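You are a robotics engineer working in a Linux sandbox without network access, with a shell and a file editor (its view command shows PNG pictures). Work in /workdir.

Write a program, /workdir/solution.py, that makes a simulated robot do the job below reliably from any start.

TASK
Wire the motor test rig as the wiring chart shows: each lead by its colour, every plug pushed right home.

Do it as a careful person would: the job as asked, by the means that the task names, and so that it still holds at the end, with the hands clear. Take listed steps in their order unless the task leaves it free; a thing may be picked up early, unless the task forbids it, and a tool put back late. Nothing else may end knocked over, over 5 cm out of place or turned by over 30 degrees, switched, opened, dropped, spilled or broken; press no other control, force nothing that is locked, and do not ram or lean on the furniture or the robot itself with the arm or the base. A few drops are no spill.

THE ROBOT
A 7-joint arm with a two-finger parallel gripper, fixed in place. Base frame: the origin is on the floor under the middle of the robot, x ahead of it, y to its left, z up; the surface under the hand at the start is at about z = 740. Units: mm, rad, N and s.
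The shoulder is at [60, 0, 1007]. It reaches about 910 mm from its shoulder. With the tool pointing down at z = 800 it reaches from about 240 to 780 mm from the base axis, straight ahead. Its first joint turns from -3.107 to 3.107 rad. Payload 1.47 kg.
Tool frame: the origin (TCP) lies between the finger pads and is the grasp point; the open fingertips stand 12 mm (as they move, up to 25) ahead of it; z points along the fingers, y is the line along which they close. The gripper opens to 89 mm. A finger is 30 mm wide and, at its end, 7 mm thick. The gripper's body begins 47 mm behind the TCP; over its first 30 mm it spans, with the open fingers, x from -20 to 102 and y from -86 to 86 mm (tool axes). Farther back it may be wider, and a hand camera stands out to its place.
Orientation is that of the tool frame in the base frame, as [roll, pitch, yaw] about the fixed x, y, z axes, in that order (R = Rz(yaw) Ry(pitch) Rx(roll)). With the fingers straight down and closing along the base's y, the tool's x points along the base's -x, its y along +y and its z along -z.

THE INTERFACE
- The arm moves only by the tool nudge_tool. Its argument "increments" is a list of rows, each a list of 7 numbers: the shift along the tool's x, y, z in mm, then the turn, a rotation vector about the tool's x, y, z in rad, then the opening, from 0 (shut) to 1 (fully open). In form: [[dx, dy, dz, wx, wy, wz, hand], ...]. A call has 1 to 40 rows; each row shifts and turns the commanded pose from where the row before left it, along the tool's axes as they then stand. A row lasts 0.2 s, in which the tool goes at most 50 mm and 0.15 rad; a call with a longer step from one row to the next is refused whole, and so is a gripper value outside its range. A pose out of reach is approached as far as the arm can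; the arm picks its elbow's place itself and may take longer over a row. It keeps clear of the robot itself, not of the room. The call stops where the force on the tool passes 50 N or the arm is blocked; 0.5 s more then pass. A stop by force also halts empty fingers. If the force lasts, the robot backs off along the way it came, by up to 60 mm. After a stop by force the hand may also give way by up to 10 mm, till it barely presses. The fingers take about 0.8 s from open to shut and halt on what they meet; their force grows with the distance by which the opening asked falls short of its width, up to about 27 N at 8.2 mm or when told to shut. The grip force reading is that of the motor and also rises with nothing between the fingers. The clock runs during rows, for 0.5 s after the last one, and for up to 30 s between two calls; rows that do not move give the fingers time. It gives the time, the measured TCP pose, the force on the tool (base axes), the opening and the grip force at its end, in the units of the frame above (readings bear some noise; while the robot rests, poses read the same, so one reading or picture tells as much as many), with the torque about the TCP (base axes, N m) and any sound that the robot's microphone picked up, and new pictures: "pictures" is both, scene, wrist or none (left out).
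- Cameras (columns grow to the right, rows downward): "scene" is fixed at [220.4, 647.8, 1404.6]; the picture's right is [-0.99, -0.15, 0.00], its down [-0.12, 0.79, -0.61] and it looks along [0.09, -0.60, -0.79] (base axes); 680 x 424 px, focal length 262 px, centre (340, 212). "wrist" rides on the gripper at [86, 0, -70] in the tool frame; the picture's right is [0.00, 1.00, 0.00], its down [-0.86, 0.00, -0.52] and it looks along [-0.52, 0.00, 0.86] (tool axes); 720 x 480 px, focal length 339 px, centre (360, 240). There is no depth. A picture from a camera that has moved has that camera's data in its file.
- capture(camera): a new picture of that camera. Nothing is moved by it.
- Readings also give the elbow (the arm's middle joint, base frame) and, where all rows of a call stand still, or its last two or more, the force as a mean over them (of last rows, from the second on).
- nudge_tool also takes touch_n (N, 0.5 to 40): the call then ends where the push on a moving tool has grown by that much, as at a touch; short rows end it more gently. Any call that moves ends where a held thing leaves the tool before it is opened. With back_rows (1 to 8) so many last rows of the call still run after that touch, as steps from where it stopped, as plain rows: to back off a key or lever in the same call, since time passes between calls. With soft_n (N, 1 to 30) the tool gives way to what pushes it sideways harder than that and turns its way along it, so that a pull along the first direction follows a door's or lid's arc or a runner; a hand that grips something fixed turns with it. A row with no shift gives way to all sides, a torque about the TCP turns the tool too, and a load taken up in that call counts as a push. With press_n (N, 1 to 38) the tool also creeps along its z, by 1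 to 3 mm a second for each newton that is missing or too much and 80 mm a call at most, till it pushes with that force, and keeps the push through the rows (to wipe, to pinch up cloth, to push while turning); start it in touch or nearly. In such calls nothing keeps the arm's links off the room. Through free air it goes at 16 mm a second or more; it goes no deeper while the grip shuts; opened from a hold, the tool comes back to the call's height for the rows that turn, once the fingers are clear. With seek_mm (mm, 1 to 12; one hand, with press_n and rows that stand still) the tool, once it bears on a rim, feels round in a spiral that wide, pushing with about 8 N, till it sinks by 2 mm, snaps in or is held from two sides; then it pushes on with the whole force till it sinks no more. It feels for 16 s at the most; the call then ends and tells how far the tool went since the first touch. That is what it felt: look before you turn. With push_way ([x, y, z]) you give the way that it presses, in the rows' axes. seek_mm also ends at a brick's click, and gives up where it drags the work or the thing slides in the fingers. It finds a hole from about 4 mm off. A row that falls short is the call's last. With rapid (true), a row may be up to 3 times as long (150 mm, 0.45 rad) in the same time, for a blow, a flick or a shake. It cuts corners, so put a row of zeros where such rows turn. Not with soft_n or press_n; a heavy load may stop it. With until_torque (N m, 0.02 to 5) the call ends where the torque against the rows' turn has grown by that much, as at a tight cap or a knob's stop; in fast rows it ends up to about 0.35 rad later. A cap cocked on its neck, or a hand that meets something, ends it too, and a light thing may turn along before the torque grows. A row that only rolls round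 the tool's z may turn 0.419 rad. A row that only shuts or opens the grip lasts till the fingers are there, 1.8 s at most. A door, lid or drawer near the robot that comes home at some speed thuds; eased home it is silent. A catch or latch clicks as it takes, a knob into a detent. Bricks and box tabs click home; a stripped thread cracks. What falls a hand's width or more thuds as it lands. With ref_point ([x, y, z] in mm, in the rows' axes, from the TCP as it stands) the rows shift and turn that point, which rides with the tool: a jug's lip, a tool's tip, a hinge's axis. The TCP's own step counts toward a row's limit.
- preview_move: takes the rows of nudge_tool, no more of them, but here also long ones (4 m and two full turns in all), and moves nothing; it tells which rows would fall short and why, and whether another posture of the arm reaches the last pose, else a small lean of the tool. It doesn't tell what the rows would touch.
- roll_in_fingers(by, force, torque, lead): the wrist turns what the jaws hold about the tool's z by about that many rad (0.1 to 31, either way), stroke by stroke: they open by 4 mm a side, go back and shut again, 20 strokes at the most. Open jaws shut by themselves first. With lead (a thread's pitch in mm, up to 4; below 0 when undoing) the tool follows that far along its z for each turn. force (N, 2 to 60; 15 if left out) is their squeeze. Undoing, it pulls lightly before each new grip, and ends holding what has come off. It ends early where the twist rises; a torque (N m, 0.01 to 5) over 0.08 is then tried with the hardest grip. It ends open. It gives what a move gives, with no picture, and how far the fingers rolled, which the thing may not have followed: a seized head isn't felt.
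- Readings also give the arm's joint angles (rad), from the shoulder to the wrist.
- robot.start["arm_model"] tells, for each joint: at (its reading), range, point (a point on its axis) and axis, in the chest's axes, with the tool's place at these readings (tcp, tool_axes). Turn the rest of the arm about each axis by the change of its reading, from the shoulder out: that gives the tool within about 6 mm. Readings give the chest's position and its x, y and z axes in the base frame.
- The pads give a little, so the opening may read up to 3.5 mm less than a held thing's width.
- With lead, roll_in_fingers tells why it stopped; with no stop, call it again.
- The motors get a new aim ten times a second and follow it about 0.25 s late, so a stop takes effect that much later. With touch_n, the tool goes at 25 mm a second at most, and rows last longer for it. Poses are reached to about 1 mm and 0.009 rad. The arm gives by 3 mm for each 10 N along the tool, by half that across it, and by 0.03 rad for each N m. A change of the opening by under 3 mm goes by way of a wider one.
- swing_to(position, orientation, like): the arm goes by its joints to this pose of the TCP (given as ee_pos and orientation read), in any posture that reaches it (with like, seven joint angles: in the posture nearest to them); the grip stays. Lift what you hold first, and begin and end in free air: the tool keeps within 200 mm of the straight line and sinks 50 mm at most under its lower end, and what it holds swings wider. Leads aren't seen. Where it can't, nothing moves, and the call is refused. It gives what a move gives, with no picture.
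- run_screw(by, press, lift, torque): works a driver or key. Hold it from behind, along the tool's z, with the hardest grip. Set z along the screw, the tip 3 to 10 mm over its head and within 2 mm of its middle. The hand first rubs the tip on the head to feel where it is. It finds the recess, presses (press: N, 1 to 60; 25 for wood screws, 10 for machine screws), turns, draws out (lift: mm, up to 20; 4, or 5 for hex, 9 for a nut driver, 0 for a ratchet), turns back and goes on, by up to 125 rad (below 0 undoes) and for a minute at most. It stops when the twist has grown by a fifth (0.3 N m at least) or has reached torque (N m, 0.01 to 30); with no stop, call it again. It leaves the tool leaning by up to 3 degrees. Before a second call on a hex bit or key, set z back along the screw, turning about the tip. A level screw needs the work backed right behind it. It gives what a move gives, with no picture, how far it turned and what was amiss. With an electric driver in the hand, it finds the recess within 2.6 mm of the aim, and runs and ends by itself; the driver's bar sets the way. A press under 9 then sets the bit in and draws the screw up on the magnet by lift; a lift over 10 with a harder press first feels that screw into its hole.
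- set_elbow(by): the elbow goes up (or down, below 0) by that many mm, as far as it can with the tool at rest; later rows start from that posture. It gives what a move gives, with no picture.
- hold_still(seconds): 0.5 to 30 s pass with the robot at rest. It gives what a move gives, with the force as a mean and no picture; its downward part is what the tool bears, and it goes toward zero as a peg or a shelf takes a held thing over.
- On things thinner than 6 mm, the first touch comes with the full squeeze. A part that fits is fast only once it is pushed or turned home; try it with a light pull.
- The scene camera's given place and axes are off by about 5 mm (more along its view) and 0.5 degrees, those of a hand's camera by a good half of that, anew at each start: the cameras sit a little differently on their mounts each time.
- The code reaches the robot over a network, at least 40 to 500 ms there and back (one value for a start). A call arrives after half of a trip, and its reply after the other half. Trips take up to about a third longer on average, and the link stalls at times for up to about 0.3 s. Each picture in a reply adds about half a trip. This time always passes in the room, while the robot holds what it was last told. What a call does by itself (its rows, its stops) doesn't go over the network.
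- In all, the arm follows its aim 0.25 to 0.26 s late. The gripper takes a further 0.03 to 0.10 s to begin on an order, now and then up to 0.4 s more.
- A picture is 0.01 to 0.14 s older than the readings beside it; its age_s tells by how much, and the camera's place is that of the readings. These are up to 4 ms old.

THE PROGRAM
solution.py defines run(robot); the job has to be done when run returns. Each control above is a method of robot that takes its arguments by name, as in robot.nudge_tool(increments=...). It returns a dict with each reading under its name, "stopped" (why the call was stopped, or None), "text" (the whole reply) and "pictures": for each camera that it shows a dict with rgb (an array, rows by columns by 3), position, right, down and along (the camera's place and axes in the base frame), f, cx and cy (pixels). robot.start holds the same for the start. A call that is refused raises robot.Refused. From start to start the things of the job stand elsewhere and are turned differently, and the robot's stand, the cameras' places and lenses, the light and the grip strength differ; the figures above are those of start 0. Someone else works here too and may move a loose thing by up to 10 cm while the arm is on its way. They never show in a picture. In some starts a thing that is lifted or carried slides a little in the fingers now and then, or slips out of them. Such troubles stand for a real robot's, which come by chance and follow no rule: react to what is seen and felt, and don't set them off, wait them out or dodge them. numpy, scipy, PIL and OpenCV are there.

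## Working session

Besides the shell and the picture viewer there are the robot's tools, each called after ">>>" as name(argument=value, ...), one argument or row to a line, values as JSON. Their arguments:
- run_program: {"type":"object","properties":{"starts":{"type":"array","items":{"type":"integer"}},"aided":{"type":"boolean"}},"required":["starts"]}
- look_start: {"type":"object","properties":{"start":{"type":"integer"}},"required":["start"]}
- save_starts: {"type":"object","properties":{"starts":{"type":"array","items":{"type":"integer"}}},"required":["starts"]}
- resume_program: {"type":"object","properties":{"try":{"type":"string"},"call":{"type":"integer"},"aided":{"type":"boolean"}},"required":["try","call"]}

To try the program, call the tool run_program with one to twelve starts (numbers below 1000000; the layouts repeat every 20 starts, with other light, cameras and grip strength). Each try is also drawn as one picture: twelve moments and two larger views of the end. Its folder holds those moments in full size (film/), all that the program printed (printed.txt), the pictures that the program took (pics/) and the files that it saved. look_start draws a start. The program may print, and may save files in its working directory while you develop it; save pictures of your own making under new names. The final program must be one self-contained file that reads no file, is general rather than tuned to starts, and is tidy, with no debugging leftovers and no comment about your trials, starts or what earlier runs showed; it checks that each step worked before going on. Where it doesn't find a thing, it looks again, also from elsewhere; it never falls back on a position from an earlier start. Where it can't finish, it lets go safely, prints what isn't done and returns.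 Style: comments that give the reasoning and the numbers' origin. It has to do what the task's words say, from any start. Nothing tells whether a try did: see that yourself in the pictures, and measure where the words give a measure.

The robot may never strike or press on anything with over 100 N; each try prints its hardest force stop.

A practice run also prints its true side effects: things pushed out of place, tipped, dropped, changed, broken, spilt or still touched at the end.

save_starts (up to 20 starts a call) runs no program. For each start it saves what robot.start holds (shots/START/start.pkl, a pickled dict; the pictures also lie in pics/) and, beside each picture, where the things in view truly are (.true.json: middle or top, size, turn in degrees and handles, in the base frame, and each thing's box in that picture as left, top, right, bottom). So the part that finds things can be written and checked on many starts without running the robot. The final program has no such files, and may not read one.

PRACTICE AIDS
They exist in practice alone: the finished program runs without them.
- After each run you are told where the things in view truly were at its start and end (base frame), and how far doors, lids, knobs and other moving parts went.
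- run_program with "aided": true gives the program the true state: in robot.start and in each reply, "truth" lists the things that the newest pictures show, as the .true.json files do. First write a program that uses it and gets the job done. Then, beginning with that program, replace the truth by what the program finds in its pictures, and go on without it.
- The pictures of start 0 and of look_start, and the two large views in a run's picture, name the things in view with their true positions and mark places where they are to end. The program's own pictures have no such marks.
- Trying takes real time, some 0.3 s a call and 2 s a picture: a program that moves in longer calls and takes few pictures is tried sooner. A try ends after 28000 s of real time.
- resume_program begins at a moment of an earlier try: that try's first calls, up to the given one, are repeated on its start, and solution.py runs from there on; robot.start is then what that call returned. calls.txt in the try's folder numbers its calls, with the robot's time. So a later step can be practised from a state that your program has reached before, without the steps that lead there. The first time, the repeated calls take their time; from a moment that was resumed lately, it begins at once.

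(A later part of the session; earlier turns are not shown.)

>>> run_program(
  starts=[91305,73000,73103,73205,73309,73410,73512,73614,73716,73817,73918,74019],
  aided=false,
)

```text
start 91305: the program ran to its end; ended at 695 s after 266 calls; force stops 0; side effects: none; picture: runs/036_start91305/film.png
truly, at the start (base frame, mm): red test lead middle [255.0, 452.0, 755.0]; red test plug middle [302.0, 542.0, 758.0], turned -46.0 degrees; red test plug middle [347.0, 496.0, 758.0], turned -46.0 degrees; yellow test lead middle [161.0, 549.0, 755.0]; yellow test plug middle [208.0, 639.0, 758.0], turned -46.0 degrees; yellow test plug middle [252.0, 593.0, 758.0], turned -46.0 degrees; green test lead middle [444.0, 258.0, 755.0]; green test plug middle [491.0, 349.0, 758.0], turned -46.0 degrees; green test plug middle [535.0, 303.0, 758.0], turned -46.0 degrees; blue test lead middle [538.0, 162.0, 755.0]; blue test plug middle [585.0, 252.0, 758.0], turned -46.0 degrees; blue test plug middle [629.0, 206.0, 758.0], turned -46.0 degrees; black test lead middle [349.0, 355.0, 755.0]; black test plug middle [396.0, 446.0, 758.0], turned -46.0 degrees; black test plug middle [441.0, 400.0, 758.0], turned -46.0 degrees; motor test rig middle [417.0, 421.0, 801.0], turned -46.0 degrees
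truly, at the end (base frame, mm): red test lead middle [314.0, 484.0, 773.0]; red test plug middle [366.0, 563.0, 794.0], turned -46.0 degrees; red test plug middle [394.0, 534.0, 794.0], turned -46.0 degrees; yellow test lead middle [338.0, 477.0, 788.0]; yellow test plug middle [449.0, 479.0, 794.0], turned -46.0 degrees; yellow test plug middle [340.0, 590.0, 794.0], turned -45.0 degrees; green test lead middle [450.0, 344.0, 774.0]; green test plug middle [475.0, 451.0, 794.0], turned -46.0 degrees; green test plug middle [558.0, 367.0, 794.0], turned -46.0 degrees; blue test lead middle [495.0, 315.0, 778.0]; blue test plug middle [584.0, 340.0, 794.0], turned -46.0 degrees; blue test plug middle [530.0, 396.0, 794.0], turned -46.0 degrees; black test lead middle [396.0, 400.0, 773.0]; black test plug middle [421.0, 507.0, 794.0], turned -46.0 degrees; black test plug middle [503.0, 423.0, 794.0], turned -46.0 degrees; motor test rig middle [417.0, 421.0, 801.0], turned -46.0 degrees
All ten plugs are home.

start 73000: the program ran to its end; ended at 695 s after 266 calls; force stops 0; side effects: none; picture: runs/036_start73000/film.png
truly, at the start (base frame, mm): red test lead middle [150.0, 425.0, 755.0]; red test plug middle [195.0, 516.0, 758.0], turned -45.0 degrees; red test plug middle [240.0, 471.0, 758.0], turned -45.0 degrees; yellow test lead middle [54.0, 521.0, 755.0]; yellow test plug middle [100.0, 612.0, 758.0], turned -45.0 degrees; yellow test plug middle [145.0, 566.0, 758.0], turned -45.0 degrees; green test lead middle [340.0, 234.0, 755.0]; green test plug middle [386.0, 325.0, 758.0], turned -45.0 degrees; green test plug middle [431.0, 280.0, 758.0], turned -45.0 degrees; blue test lead middle [436.0, 139.0, 755.0];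 blue test plug middle [482.0, 230.0, 758.0], turned -45.0 degrees; blue test plug middle [527.0, 185.0, 758.0], turned -45.0 degrees; black test lead middle [245.0, 330.0, 755.0]; black test plug middle [291.0, 421.0, 758.0], turned -45.0 degrees; black test plug middle [336.0, 375.0, 758.0], turned -45.0 degrees; motor test rig middle [311.0, 396.0, 801.0], turned -45.0 degrees
truly, at the end (base frame, mm): red test lead middle [208.0, 458.0, 773.0]; red test plug middle [259.0, 538.0, 794.0], turned -45.0 degrees; red test plug middle [287.0, 510.0, 794.0], turned -45.0 degrees; yellow test lead middle [230.0, 451.0, 790.0]; yellow test plug middle [343.0, 455.0, 794.0], turned -45.0 degrees; yellow test plug middle [232.0, 565.0, 794.0], turned -45.0 degrees; green test lead middle [345.0, 320.0, 774.0]; green test plug middle [369.0, 428.0, 794.0], turned -45.0 degrees; green test plug middle [453.0, 344.0, 794.0], turned -45.0 degrees; blue test lead middle [391.0, 292.0, 777.0]; blue test plug middle [480.0, 317.0, 794.0], turned -45.0 degrees; blue test plug middle [425.0, 372.0, 794.0], turned -45.0 degrees; black test lead middle [291.0, 376.0, 773.0]; black test plug middle [314.0, 483.0, 794.0], turned -45.0 degrees; black test plug middle [398.0, 399.0, 794.0], turned -45.0 degrees; motor test rig middle [311.0, 397.0, 801.0], turned -45.0 degrees
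All ten plugs are home.

start 73103: the program ran to its end; ended at 699 s after 276 calls; force stops 0; side effects: none; picture: runs/036_start73103/film.png
truly, at the start (base frame, mm): red test lead middle [250.0, 307.0, 755.0]; red test plug middle [296.0, 398.0, 758.0], turned -45.0 degrees; red test plug middle [341.0, 353.0, 758.0], turned -45.0 degrees; yellow test lead middle [155.0, 403.0, 755.0]; yellow test plug middle [201.0, 494.0, 758.0], turned -45.0 degrees; yellow test plug middle [246.0, 448.0, 758.0], turned -45.0 degrees; green test lead middle [441.0, 116.0, 755.0]; green test plug middle [487.0, 207.0, 758.0], turned -45.0 degrees; green test plug middle [532.0, 161.0, 758.0], turned -45.0 degrees; blue test lead middle [537.0, 20.0, 755.0]; blue test plug middle [582.0, 111.0, 758.0], turned -45.0 degrees; blue test plug middle [627.0, 66.0, 758.0], turned -45.0 degrees; black test lead middle [345.0, 211.0, 755.0]; black test plug middle [391.0, 302.0, 758.0], turned -45.0 degrees; black test plug middle [437.0, 257.0, 758.0], turned -45.0 degrees
truly, at the end (base frame, mm): red test lead middle [309.0, 340.0, 773.0]; red test plug middle [360.0, 419.0, 794.0], turned -45.0 degrees; red test plug middle [389.0, 391.0, 794.0], turned -45.0 degrees; yellow test lead middle [331.0, 333.0, 790.0]; yellow test plug middle [444.0, 336.0, 794.0], turned -45.0 degrees; yellow test plug middle [334.0, 446.0, 794.0], turned -45.0 degrees; green test lead middle [446.0, 201.0, 774.0]; green test plug middle [471.0, 309.0, 794.0], turned -45.0 degrees; green test plug middle [554.0, 225.0, 794.0], turned -45.0 degrees; blue test lead middle [492.0, 173.0, 777.0]; blue test plug middle [580.0, 198.0, 794.0], turned -46.0 degrees;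 blue test plug middle [526.0, 254.0, 794.0], turned -45.0 degrees; black test lead middle [391.0, 257.0, 773.0]; black test plug middle [415.0, 364.0, 794.0], turned -45.0 degrees; black test plug middle [499.0, 281.0, 794.0], turned -45.0 degrees; motor test rig middle [412.0, 278.0, 801.0], turned -45.0 degrees
All ten plugs are home.

start 73205: the program ran to its end; ended at 714 s after 268 calls; force stops 0; side effects: none; picture: runs/036_start73205/film.png
truly, at the start (base frame, mm): red test lead middle [255.0, 452.0, 755.0]; red test plug middle [302.0, 542.0, 758.0], turned -46.0 degrees; red test plug middle [347.0, 496.0, 758.0], turned -46.0 degrees; yellow test lead middle [161.0, 549.0, 755.0]; yellow test plug middle [208.0, 639.0, 758.0], turned -46.0 degrees; yellow test plug middle [252.0, 593.0, 758.0], turned -46.0 degrees; green test lead middle [444.0, 258.0, 755.0]; green test plug middle [491.0, 349.0, 758.0], turned -46.0 degrees; green test plug middle [535.0, 303.0, 758.0], turned -46.0 degrees; blue test lead middle [538.0, 162.0, 755.0]; blue test plug middle [585.0, 252.0, 758.0], turned -46.0 degrees; blue test plug middle [629.0, 206.0, 758.0], turned -46.0 degrees; black test lead middle [349.0, 355.0, 755.0]; black test plug middle [396.0, 446.0, 758.0], turned -46.0 degrees; black test plug middle [441.0, 400.0, 758.0], turned -46.0 degrees
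truly, at the end (base frame, mm): red test lead middle [314.0, 484.0, 773.0]; red test plug middle [366.0, 563.0, 794.0], turned -46.0 degrees; red test plug middle [394.0, 535.0, 794.0], turned -46.0 degrees; yellow test lead middle [337.0, 477.0, 787.0]; yellow test plug middle [449.0, 479.0, 794.0], turned -46.0 degrees; yellow test plug middle [340.0, 590.0, 794.0], turned -46.0 degrees; green test lead middle [449.0, 346.0, 773.0]; green test plug middle [475.0, 451.0, 794.0], turned -46.0 degrees; green test plug middle [558.0, 367.0, 794.0], turned -46.0 degrees; blue test lead middle [506.0, 303.0, 780.0]; blue test plug middle [584.0, 340.0, 794.0], turned -46.0 degrees; blue test plug middle [530.0, 396.0, 794.0], turned -45.0 degrees; black test lead middle [396.0, 400.0, 773.0]; black test plug middle [421.0, 507.0, 794.0], turned -46.0 degrees; black test plug middle [503.0, 423.0, 794.0], turned -46.0 degrees; motor test rig middle [417.0, 421.0, 801.0], turned -46.0 degrees
All ten plugs are home.

start 73309: the program ran to its end; ended at 644 s after 255 calls; force stops 0; side effects: none; picture: runs/036_start73309/film.png
truly, at the start (base frame, mm): red test lead middle [389.0, 389.0, 755.0]; red test plug middle [434.0, 480.0, 758.0], turned -44.0 degrees; red test plug middle [479.0, 435.0, 758.0], turned -44.0 degrees; yellow test lead middle [293.0, 483.0, 755.0]; yellow test plug middle [337.0, 575.0, 758.0], turned -44.0 degrees; yellow test plug middle [383.0, 530.0, 758.0], turned -44.0 degrees; green test lead middle [582.0, 200.0, 755.0]; green test plug middle [627.0, 291.0, 758.0], turned -44.0 degrees; green test plug middle [672.0, 246.0, 758.0], turned -44.0 degrees; blue test lead middle [679.0, 105.0, 755.0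]; blue test plug middle [723.0, 197.0, 758.0], turned -44.0 degrees; blue test plug middle [769.0, 152.0, 758.0], turned -44.0 degrees; black test lead middle [485.0, 294.0, 755.0]; black test plug middle [530.0, 386.0, 758.0], turned -44.0 degrees; black test plug middle [576.0, 341.0, 758.0], turned -44.0 degrees
truly, at the end (base frame, mm): red test lead middle [447.0, 422.0, 773.0]; red test plug middle [498.0, 502.0, 794.0], turned -44.0 degrees; red test plug middle [526.0, 474.0, 794.0], turned -44.0 degrees; yellow test lead middle [470.0, 416.0, 787.0]; yellow test plug middle [582.0, 420.0, 794.0], turned -45.0 degrees; yellow test plug middle [471.0, 529.0, 794.0], turned -44.0 degrees; green test lead middle [586.0, 286.0, 775.0]; green test plug middle [609.0, 393.0, 794.0], turned -44.0 degrees; green test plug middle [693.0, 311.0, 794.0], turned -45.0 degrees; blue test lead middle [632.0, 257.0, 778.0]; blue test plug middle [720.0, 284.0, 794.0], turned -45.0 degrees; blue test plug middle [665.0, 339.0, 794.0], turned -44.0 degrees; black test lead middle [531.0, 340.0, 773.0]; black test plug middle [553.0, 448.0, 794.0], turned -44.0 degrees; black test plug middle [638.0, 365.0, 794.0], turned -45.0 degrees; motor test rig middle [551.0, 362.0, 801.0], turned -44.0 degrees
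All ten plugs are home.

start 73410: the program ran to its end; ended at 725 s after 279 calls; force stops 0; side effects: none; picture: runs/036_start73410/film.png
truly, at the start (base frame, mm): red test lead middle [352.0, 160.0, 755.0]; red test plug middle [449.0, 193.0, 758.0], turned -90.0 degrees; red test plug middle [449.0, 129.0, 758.0], turned -90.0 degrees; yellow test lead middle [352.0, 296.0, 755.0]; yellow test plug middle [448.0, 328.0, 758.0], turned -90.0 degrees; yellow test plug middle [449.0, 264.0, 758.0], turned -90.0 degrees; green test lead middle [353.0, -109.0, 755.0]; green test plug middle [450.0, -77.0, 758.0], turned -90.0 degrees; green test plug middle [450.0, -141.0, 758.0], turned -90.0 degrees; blue test lead middle [354.0, -245.0, 755.0]; blue test plug middle [451.0, -212.0, 758.0], turned -90.0 degrees; blue test plug middle [451.0, -276.0, 758.0], turned -90.0 degrees; black test lead middle [353.0, 26.0, 755.0]; black test plug middle [450.0, 58.0, 758.0], turned -90.0 degrees; black test plug middle [450.0, -6.0, 758.0], turned -90.0 degrees; motor test rig middle [447.0, 26.0, 801.0], turned -90.0 degrees
truly, at the end (base frame, mm): red test lead middle [417.0, 143.0, 773.0]; red test plug middle [510.0, 163.0, 794.0], turned -90.0 degrees; red test plug middle [510.0, 123.0, 794.0], turned -90.0 degrees; yellow test lead middle [428.0, 122.0, 787.0]; yellow test plug middle [510.0, 45.0, 794.0], turned -90.0 degrees; yellow test plug middle [510.0, 201.0, 794.0], turned -90.0 degrees; green test lead middle [418.0, -52.0, 774.0]; green test plug middle [510.0, 7.0, 794.0], turned -90.0 degrees; green test plug middle [511.0, -111.0, 794.0], turned -90.0 degrees; blue test lead middle [430.0, -105.0, 778.0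]; blue test plug middle [511.0, -149.0, 794.0], turned -90.0 degrees; blue test plug middle [511.0, -71.0, 794.0], turned -90.0 degrees; black test lead middle [418.0, 26.0, 773.0]; black test plug middle [510.0, 85.0, 794.0], turned -90.0 degrees; black test plug middle [511.0, -33.0, 794.0], turned -90.0 degrees; motor test rig middle [447.0, 26.0, 801.0], turned -90.0 degrees
All ten plugs are home.

start 73512: the program ran to its end; ended at 691 s after 267 calls; force stops 0; side effects: none; picture: runs/036_start73512/film.png
truly, at the start (base frame, mm): red test lead middle [190.0, 370.0, 755.0]; red test plug middle [235.0, 461.0, 758.0], turned -45.0 degrees; red test plug middle [280.0, 416.0, 758.0], turned -45.0 degrees; yellow test lead middle [94.0, 465.0, 755.0]; yellow test plug middle [139.0, 556.0, 758.0], turned -45.0 degrees; yellow test plug middle [184.0, 511.0, 758.0], turned -45.0 degrees; green test lead middle [382.0, 180.0, 755.0]; green test plug middle [427.0, 271.0, 758.0], turned -45.0 degrees; green test plug middle [472.0, 226.0, 758.0], turned -45.0 degrees; blue test lead middle [478.0, 85.0, 755.0]; blue test plug middle [523.0, 176.0, 758.0], turned -45.0 degrees; blue test plug middle [568.0, 131.0, 758.0], turned -45.0 degrees; black test lead middle [286.0, 275.0, 755.0]; black test plug middle [331.0, 366.0, 758.0], turned -45.0 degrees; black test plug middle [376.0, 321.0, 758.0], turned -45.0 degrees; wiring chart middle [543.0, 487.0, 887.0], turned -45.0 degrees
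truly, at the end (base frame, mm): red test lead middle [248.0, 403.0, 773.0]; red test plug middle [299.0, 483.0, 794.0], turned -45.0 degrees; red test plug middle [327.0, 455.0, 794.0], turned -45.0 degrees; yellow test lead middle [270.0, 397.0, 787.0]; yellow test plug middle [383.0, 400.0, 794.0], turned -45.0 degrees; yellow test plug middle [272.0, 510.0, 794.0], turned -44.0 degrees; green test lead middle [386.0, 267.0, 773.0]; green test plug middle [410.0, 374.0, 794.0], turned -45.0 degrees; green test plug middle [494.0, 291.0, 794.0], turned -45.0 degrees; blue test lead middle [435.0, 232.0, 782.0]; blue test plug middle [520.0, 264.0, 794.0], turned -45.0 degrees; blue test plug middle [465.0, 319.0, 794.0], turned -45.0 degrees; black test lead middle [331.0, 321.0, 773.0]; black test plug middle [354.0, 428.0, 794.0], turned -44.0 degrees; black test plug middle [438.0, 346.0, 794.0], turned -45.0 degrees; motor test rig middle [352.0, 342.0, 801.0], turned -45.0 degrees
All ten plugs are home.

start 73614: the program ran to its end; ended at 680 s after 267 calls; force stops 0; side effects: none; picture: runs/036_start73614/film.png
truly, at the start (base frame, mm): red test lead middle [150.0, 425.0, 755.0]; red test plug middle [195.0, 516.0, 758.0], turned -45.0 degrees; red test plug middle [240.0, 471.0, 758.0], turned -45.0 degrees; yellow test lead middle [54.0, 521.0, 755.0]; yellow test plug middle [100.0, 612.0, 758.0], turned -45.0 degrees; yellow test plug middle [145.0, 566.0, 758.0], turned -45.0 degrees; green test lead middle [340.0, 234.0, 755.0]; green test plug middle [386.0, 325.0, 758.0], turned -45.0 degrees; green test plug middle [431.0, 280.0, 758.0], turned -45.0 degrees; blue test lead middle [436.0, 139.0, 755.0];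 blue test plug middle [482.0, 230.0, 758.0], turned -45.0 degrees; blue test plug middle [527.0, 185.0, 758.0], turned -45.0 degrees; black test lead middle [245.0, 330.0, 755.0]; black test plug middle [291.0, 421.0, 758.0], turned -45.0 degrees; black test plug middle [336.0, 375.0, 758.0], turned -45.0 degrees
truly, at the end (base frame, mm): red test lead middle [208.0, 458.0, 773.0]; red test plug middle [259.0, 538.0, 794.0], turned -45.0 degrees; red test plug middle [287.0, 510.0, 794.0], turned -45.0 degrees; yellow test lead middle [230.0, 451.0, 787.0]; yellow test plug middle [343.0, 454.0, 794.0], turned -45.0 degrees; yellow test plug middle [232.0, 565.0, 794.0], turned -45.0 degrees; green test lead middle [345.0, 320.0, 775.0]; green test plug middle [370.0, 428.0, 794.0], turned -45.0 degrees; green test plug middle [453.0, 344.0, 794.0], turned -45.0 degrees; blue test lead middle [391.0, 292.0, 778.0]; blue test plug middle [480.0, 317.0, 794.0], turned -45.0 degrees; blue test plug middle [425.0, 372.0, 794.0], turned -45.0 degrees; black test lead middle [291.0, 375.0, 773.0]; black test plug middle [314.0, 483.0, 794.0], turned -45.0 degrees; black test plug middle [398.0, 399.0, 794.0], turned -45.0 degrees; motor test rig middle [312.0, 396.0, 801.0], turned -45.0 degrees
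All ten plugs are home.

start 73716: the program ran to its end; ended at 722 s after 255 calls; force stops 0; side effects: none; picture: runs/036_start73716/film.png
truly, at the start (base frame, mm): red test lead middle [340.0, 439.0, 755.0]; red test plug middle [386.0, 531.0, 758.0], turned -45.0 degrees; red test plug middle [431.0, 485.0, 758.0], turned -45.0 degrees; yellow test lead middle [245.0, 535.0, 755.0]; yellow test plug middle [290.0, 626.0, 758.0], turned -45.0 degrees; yellow test plug middle [336.0, 581.0, 758.0], turned -45.0 degrees; green test lead middle [531.0, 249.0, 755.0]; green test plug middle [577.0, 340.0, 758.0], turned -45.0 degrees; green test plug middle [622.0, 295.0, 758.0], turned -45.0 degrees; blue test lead middle [627.0, 153.0, 755.0]; blue test plug middle [672.0, 244.0, 758.0], turned -45.0 degrees; blue test plug middle [718.0, 199.0, 758.0], turned -45.0 degrees; black test lead middle [436.0, 344.0, 755.0]; black test plug middle [481.0, 435.0, 758.0], turned -45.0 degrees; black test plug middle [527.0, 390.0, 758.0], turned -45.0 degrees
truly, at the end (base frame, mm): red test lead middle [399.0, 472.0, 773.0]; red test plug middle [450.0, 552.0, 794.0], turned -45.0 degrees; red test plug middle [478.0, 524.0, 794.0], turned -45.0 degrees; yellow test lead middle [421.0, 466.0, 790.0]; yellow test plug middle [533.0, 469.0, 794.0], turned -45.0 degrees; yellow test plug middle [423.0, 579.0, 794.0], turned -45.0 degrees; green test lead middle [536.0, 335.0, 774.0]; green test plug middle [560.0, 442.0, 794.0], turned -45.0 degrees; green test plug middle [644.0, 359.0, 794.0], turned -45.0 degrees; blue test lead middle [582.0, 305.0, 778.0]; blue test plug middle [671.0, 332.0, 794.0], turned -45.0 degrees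; blue test plug middle [616.0, 387.0, 794.0], turned -45.0 degrees; black test lead middle [481.0, 390.0, 773.0]; black test plug middle [505.0, 497.0, 794.0], turned -45.0 degrees; black test plug middle [589.0, 414.0, 794.0], turned -45.0 degrees; motor test rig middle [502.0, 411.0, 801.0], turned -45.0 degrees
All ten plugs are home.

start 73817: the program ran to its end; ended at 664 s after 262 calls; force stops 0; side effects: none; picture: runs/036_start73817/film.png
truly, at the start (base frame, mm): red test lead middle [291.0, 425.0, 755.0]; red test plug middle [337.0, 516.0, 758.0], turned -45.0 degrees; red test plug middle [382.0, 471.0, 758.0], turned -45.0 degrees; yellow test lead middle [195.0, 521.0, 755.0]; yellow test plug middle [241.0, 612.0, 758.0], turned -45.0 degrees; yellow test plug middle [286.0, 566.0, 758.0], turned -45.0 degrees; green test lead middle [482.0, 234.0, 755.0]; green test plug middle [527.0, 325.0, 758.0], turned -45.0 degrees; green test plug middle [573.0, 280.0, 758.0], turned -45.0 degrees; blue test lead middle [578.0, 139.0, 755.0]; blue test plug middle [623.0, 230.0, 758.0], turned -45.0 degrees; blue test plug middle [668.0, 185.0, 758.0], turned -45.0 degrees; black test lead middle [386.0, 330.0, 755.0]; black test plug middle [432.0, 421.0, 758.0], turned -45.0 degrees; black test plug middle [477.0, 375.0, 758.0], turned -45.0 degrees
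truly, at the end (base frame, mm): red test lead middle [349.0, 458.0, 773.0]; red test plug middle [401.0, 538.0, 794.0], turned -45.0 degrees; red test plug middle [429.0, 509.0, 794.0], turned -45.0 degrees; yellow test lead middle [372.0, 451.0, 790.0]; yellow test plug middle [484.0, 454.0, 794.0], turned -45.0 degrees; yellow test plug middle [374.0, 565.0, 794.0], turned -45.0 degrees; green test lead middle [487.0, 320.0, 774.0]; green test plug middle [511.0, 427.0, 794.0], turned -45.0 degrees; green test plug middle [594.0, 344.0, 794.0], turned -45.0 degrees; blue test lead middle [532.0, 292.0, 777.0]; blue test plug middle [621.0, 317.0, 794.0], turned -45.0 degrees; blue test plug middle [566.0, 372.0, 794.0], turned -45.0 degrees; black test lead middle [432.0, 375.0, 773.0]; black test plug middle [456.0, 483.0, 794.0], turned -45.0 degrees; black test plug middle [539.0, 399.0, 794.0], turned -45.0 degrees; motor test rig middle [453.0, 396.0, 801.0], turned -45.0 degrees
All ten plugs are home.

start 73918: the program ran to its end; ended at 669 s after 263 calls; force stops 0; side effects: none; picture: runs/036_start73918/film.png
truly, at the start (base frame, mm): red test lead middle [220.0, 425.0, 755.0]; red test plug middle [266.0, 516.0, 758.0], turned -45.0 degrees; red test plug middle [311.0, 471.0, 758.0], turned -45.0 degrees; yellow test lead middle [125.0, 521.0, 755.0]; yellow test plug middle [170.0, 612.0, 758.0], turned -45.0 degrees; yellow test plug middle [216.0, 566.0, 758.0], turned -45.0 degrees; green test lead middle [411.0, 234.0, 755.0]; green test plug middle [457.0, 325.0, 758.0], turned -45.0 degrees; green test plug middle [502.0, 280.0, 758.0], turned -45.0 degrees; blue test lead middle [507.0, 139.0, 755.0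]; blue test plug middle [552.0, 230.0, 758.0], turned -45.0 degrees; blue test plug middle [597.0, 185.0, 758.0], turned -45.0 degrees; black test lead middle [315.0, 330.0, 755.0]; black test plug middle [361.0, 421.0, 758.0], turned -45.0 degrees; black test plug middle [407.0, 375.0, 758.0], turned -45.0 degrees; light switch rocker middle [413.0, 767.0, 1193.0], turned to 7.0 degrees (shut -7.0, open 7.0)
truly, at the end (base frame, mm): red test lead middle [279.0, 458.0, 773.0]; red test plug middle [330.0, 538.0, 794.0], turned -45.0 degrees; red test plug middle [358.0, 510.0, 794.0], turned -45.0 degrees; yellow test lead middle [302.0, 451.0, 787.0]; yellow test plug middle [413.0, 455.0, 794.0], turned -45.0 degrees; yellow test plug middle [303.0, 565.0, 794.0], turned -45.0 degrees; green test lead middle [416.0, 321.0, 773.0]; green test plug middle [440.0, 428.0, 794.0], turned -45.0 degrees; green test plug middle [524.0, 344.0, 794.0], turned -45.0 degrees; blue test lead middle [465.0, 286.0, 782.0]; blue test plug middle [550.0, 317.0, 794.0], turned -45.0 degrees; blue test plug middle [495.0, 372.0, 794.0], turned -45.0 degrees; black test lead middle [361.0, 375.0, 773.0]; black test plug middle [385.0, 483.0, 794.0], turned -45.0 degrees; black test plug middle [468.0, 399.0, 794.0], turned -45.0 degrees; motor test rig middle [382.0, 396.0, 801.0], turned -45.0 degrees
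truly, parts that move: light switch rocker turns from -7 (shut) to 7 (open) degrees: 7 at the start, 7 to 7 on the way, 7 at the end
All ten plugs are home.

start 74019: the program ran to its end; ended at 718 s after 265 calls; force stops 0; side effects: none; picture: runs/036_start74019/film.png
truly, at the start (base frame, mm): red test lead middle [220.0, 425.0, 755.0]; red test plug middle [266.0, 516.0, 758.0], turned -45.0 degrees; red test plug middle [311.0, 471.0, 758.0], turned -45.0 degrees; yellow test lead middle [125.0, 521.0, 755.0]; yellow test plug middle [170.0, 612.0, 758.0], turned -45.0 degrees; yellow test plug middle [216.0, 566.0, 758.0], turned -45.0 degrees; green test lead middle [411.0, 234.0, 755.0]; green test plug middle [457.0, 325.0, 758.0], turned -45.0 degrees; green test plug middle [502.0, 280.0, 758.0], turned -45.0 degrees; blue test lead middle [507.0, 139.0, 755.0]; blue test plug middle [552.0, 230.0, 758.0], turned -45.0 degrees; blue test plug middle [597.0, 185.0, 758.0], turned -45.0 degrees; black test lead middle [315.0, 330.0, 755.0]; black test plug middle [361.0, 421.0, 758.0], turned -45.0 degrees; black test plug middle [407.0, 375.0, 758.0], turned -45.0 degrees
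truly, at the end (base frame, mm): red test lead middle [279.0, 458.0, 773.0]; red test plug middle [330.0, 538.0, 794.0], turned -45.0 degrees; red test plug middle [358.0, 510.0, 794.0], turned -45.0 degrees; yellow test lead middle [301.0, 452.0, 788.0]; yellow test plug middle [413.0, 455.0, 794.0], turned -45.0 degrees; yellow test plug middle [303.0, 565.0, 794.0], turned -45.0 degrees; green test lead middle [416.0, 320.0, 774.0]; green test plug middle [440.0, 428.0, 794.0], turned -45.0 degrees; green test plug middle [524.0, 344.0, 794.0], turned -45.0 degrees; blue test lead middle [461.0, 292.0, 777.0]; blue test plug middle [550.0, 317.0, 794.0], turned -45.0 degrees; blue test plug middle [495.0, 372.0, 794.0], turned -45.0 degrees; black test lead middle [361.0, 375.0, 773.0]; black test plug middle [385.0, 483.0, 794.0], turned -45.0 degrees; black test plug middle [468.0, 399.0, 794.0], turned -45.0 degrees; motor test rig middle [382.0, 397.0, 801.0], turned -45.0 degrees
All ten plugs are home.
```

View /workdir/runs/036_start73410/film.png

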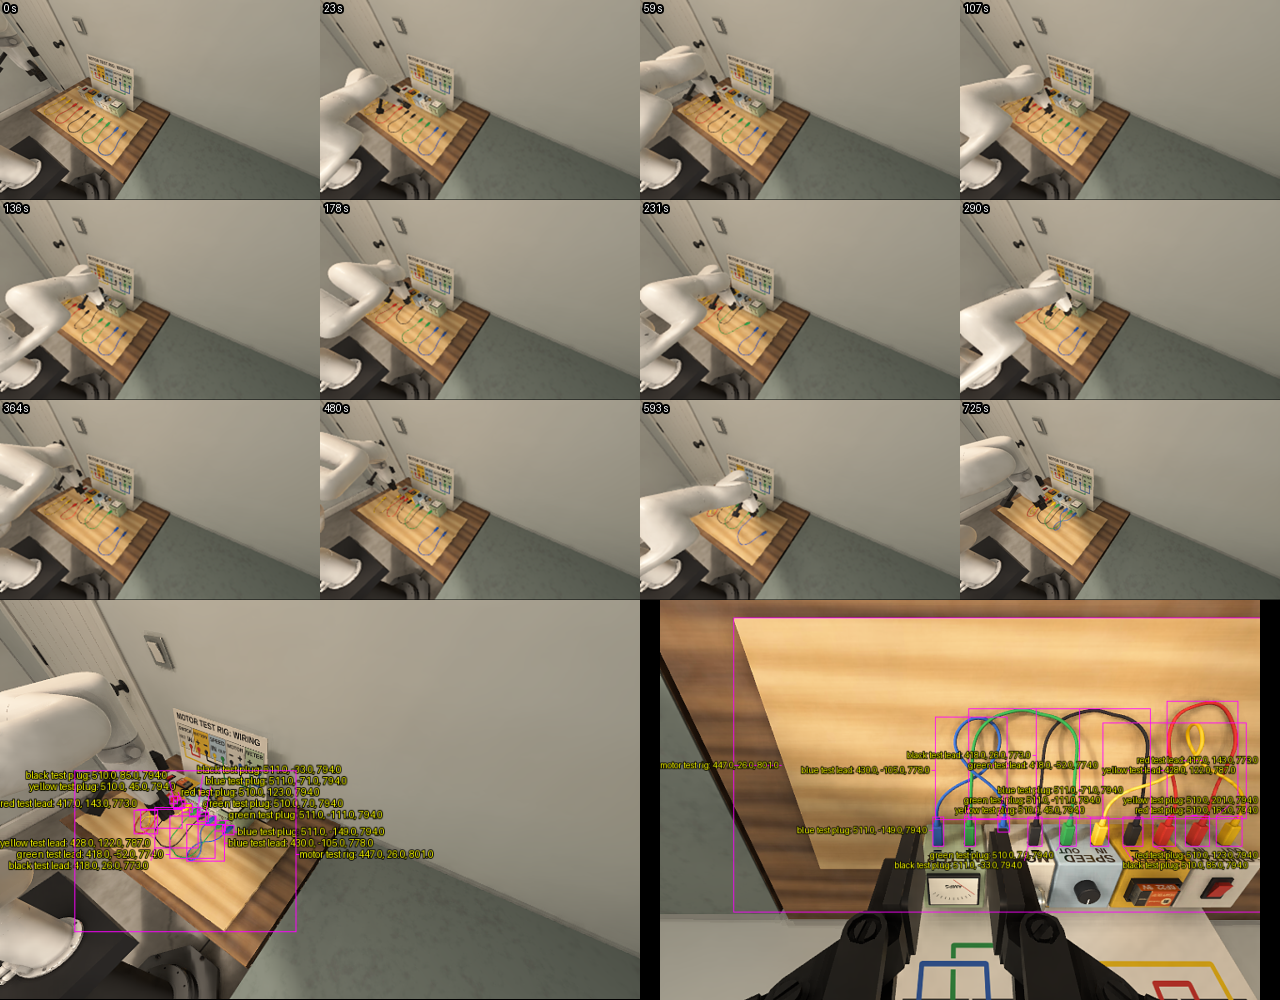

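```bash
cd /workdir && cmp solution.py runs/036_start74019/solution.py && echo same; cat runs/036_*/printed.txt | sort | uniq -c; grep -c -E "truth|open\(|log\('" solution.py
```

```text
same
     12 All ten plugs are home.
0
```

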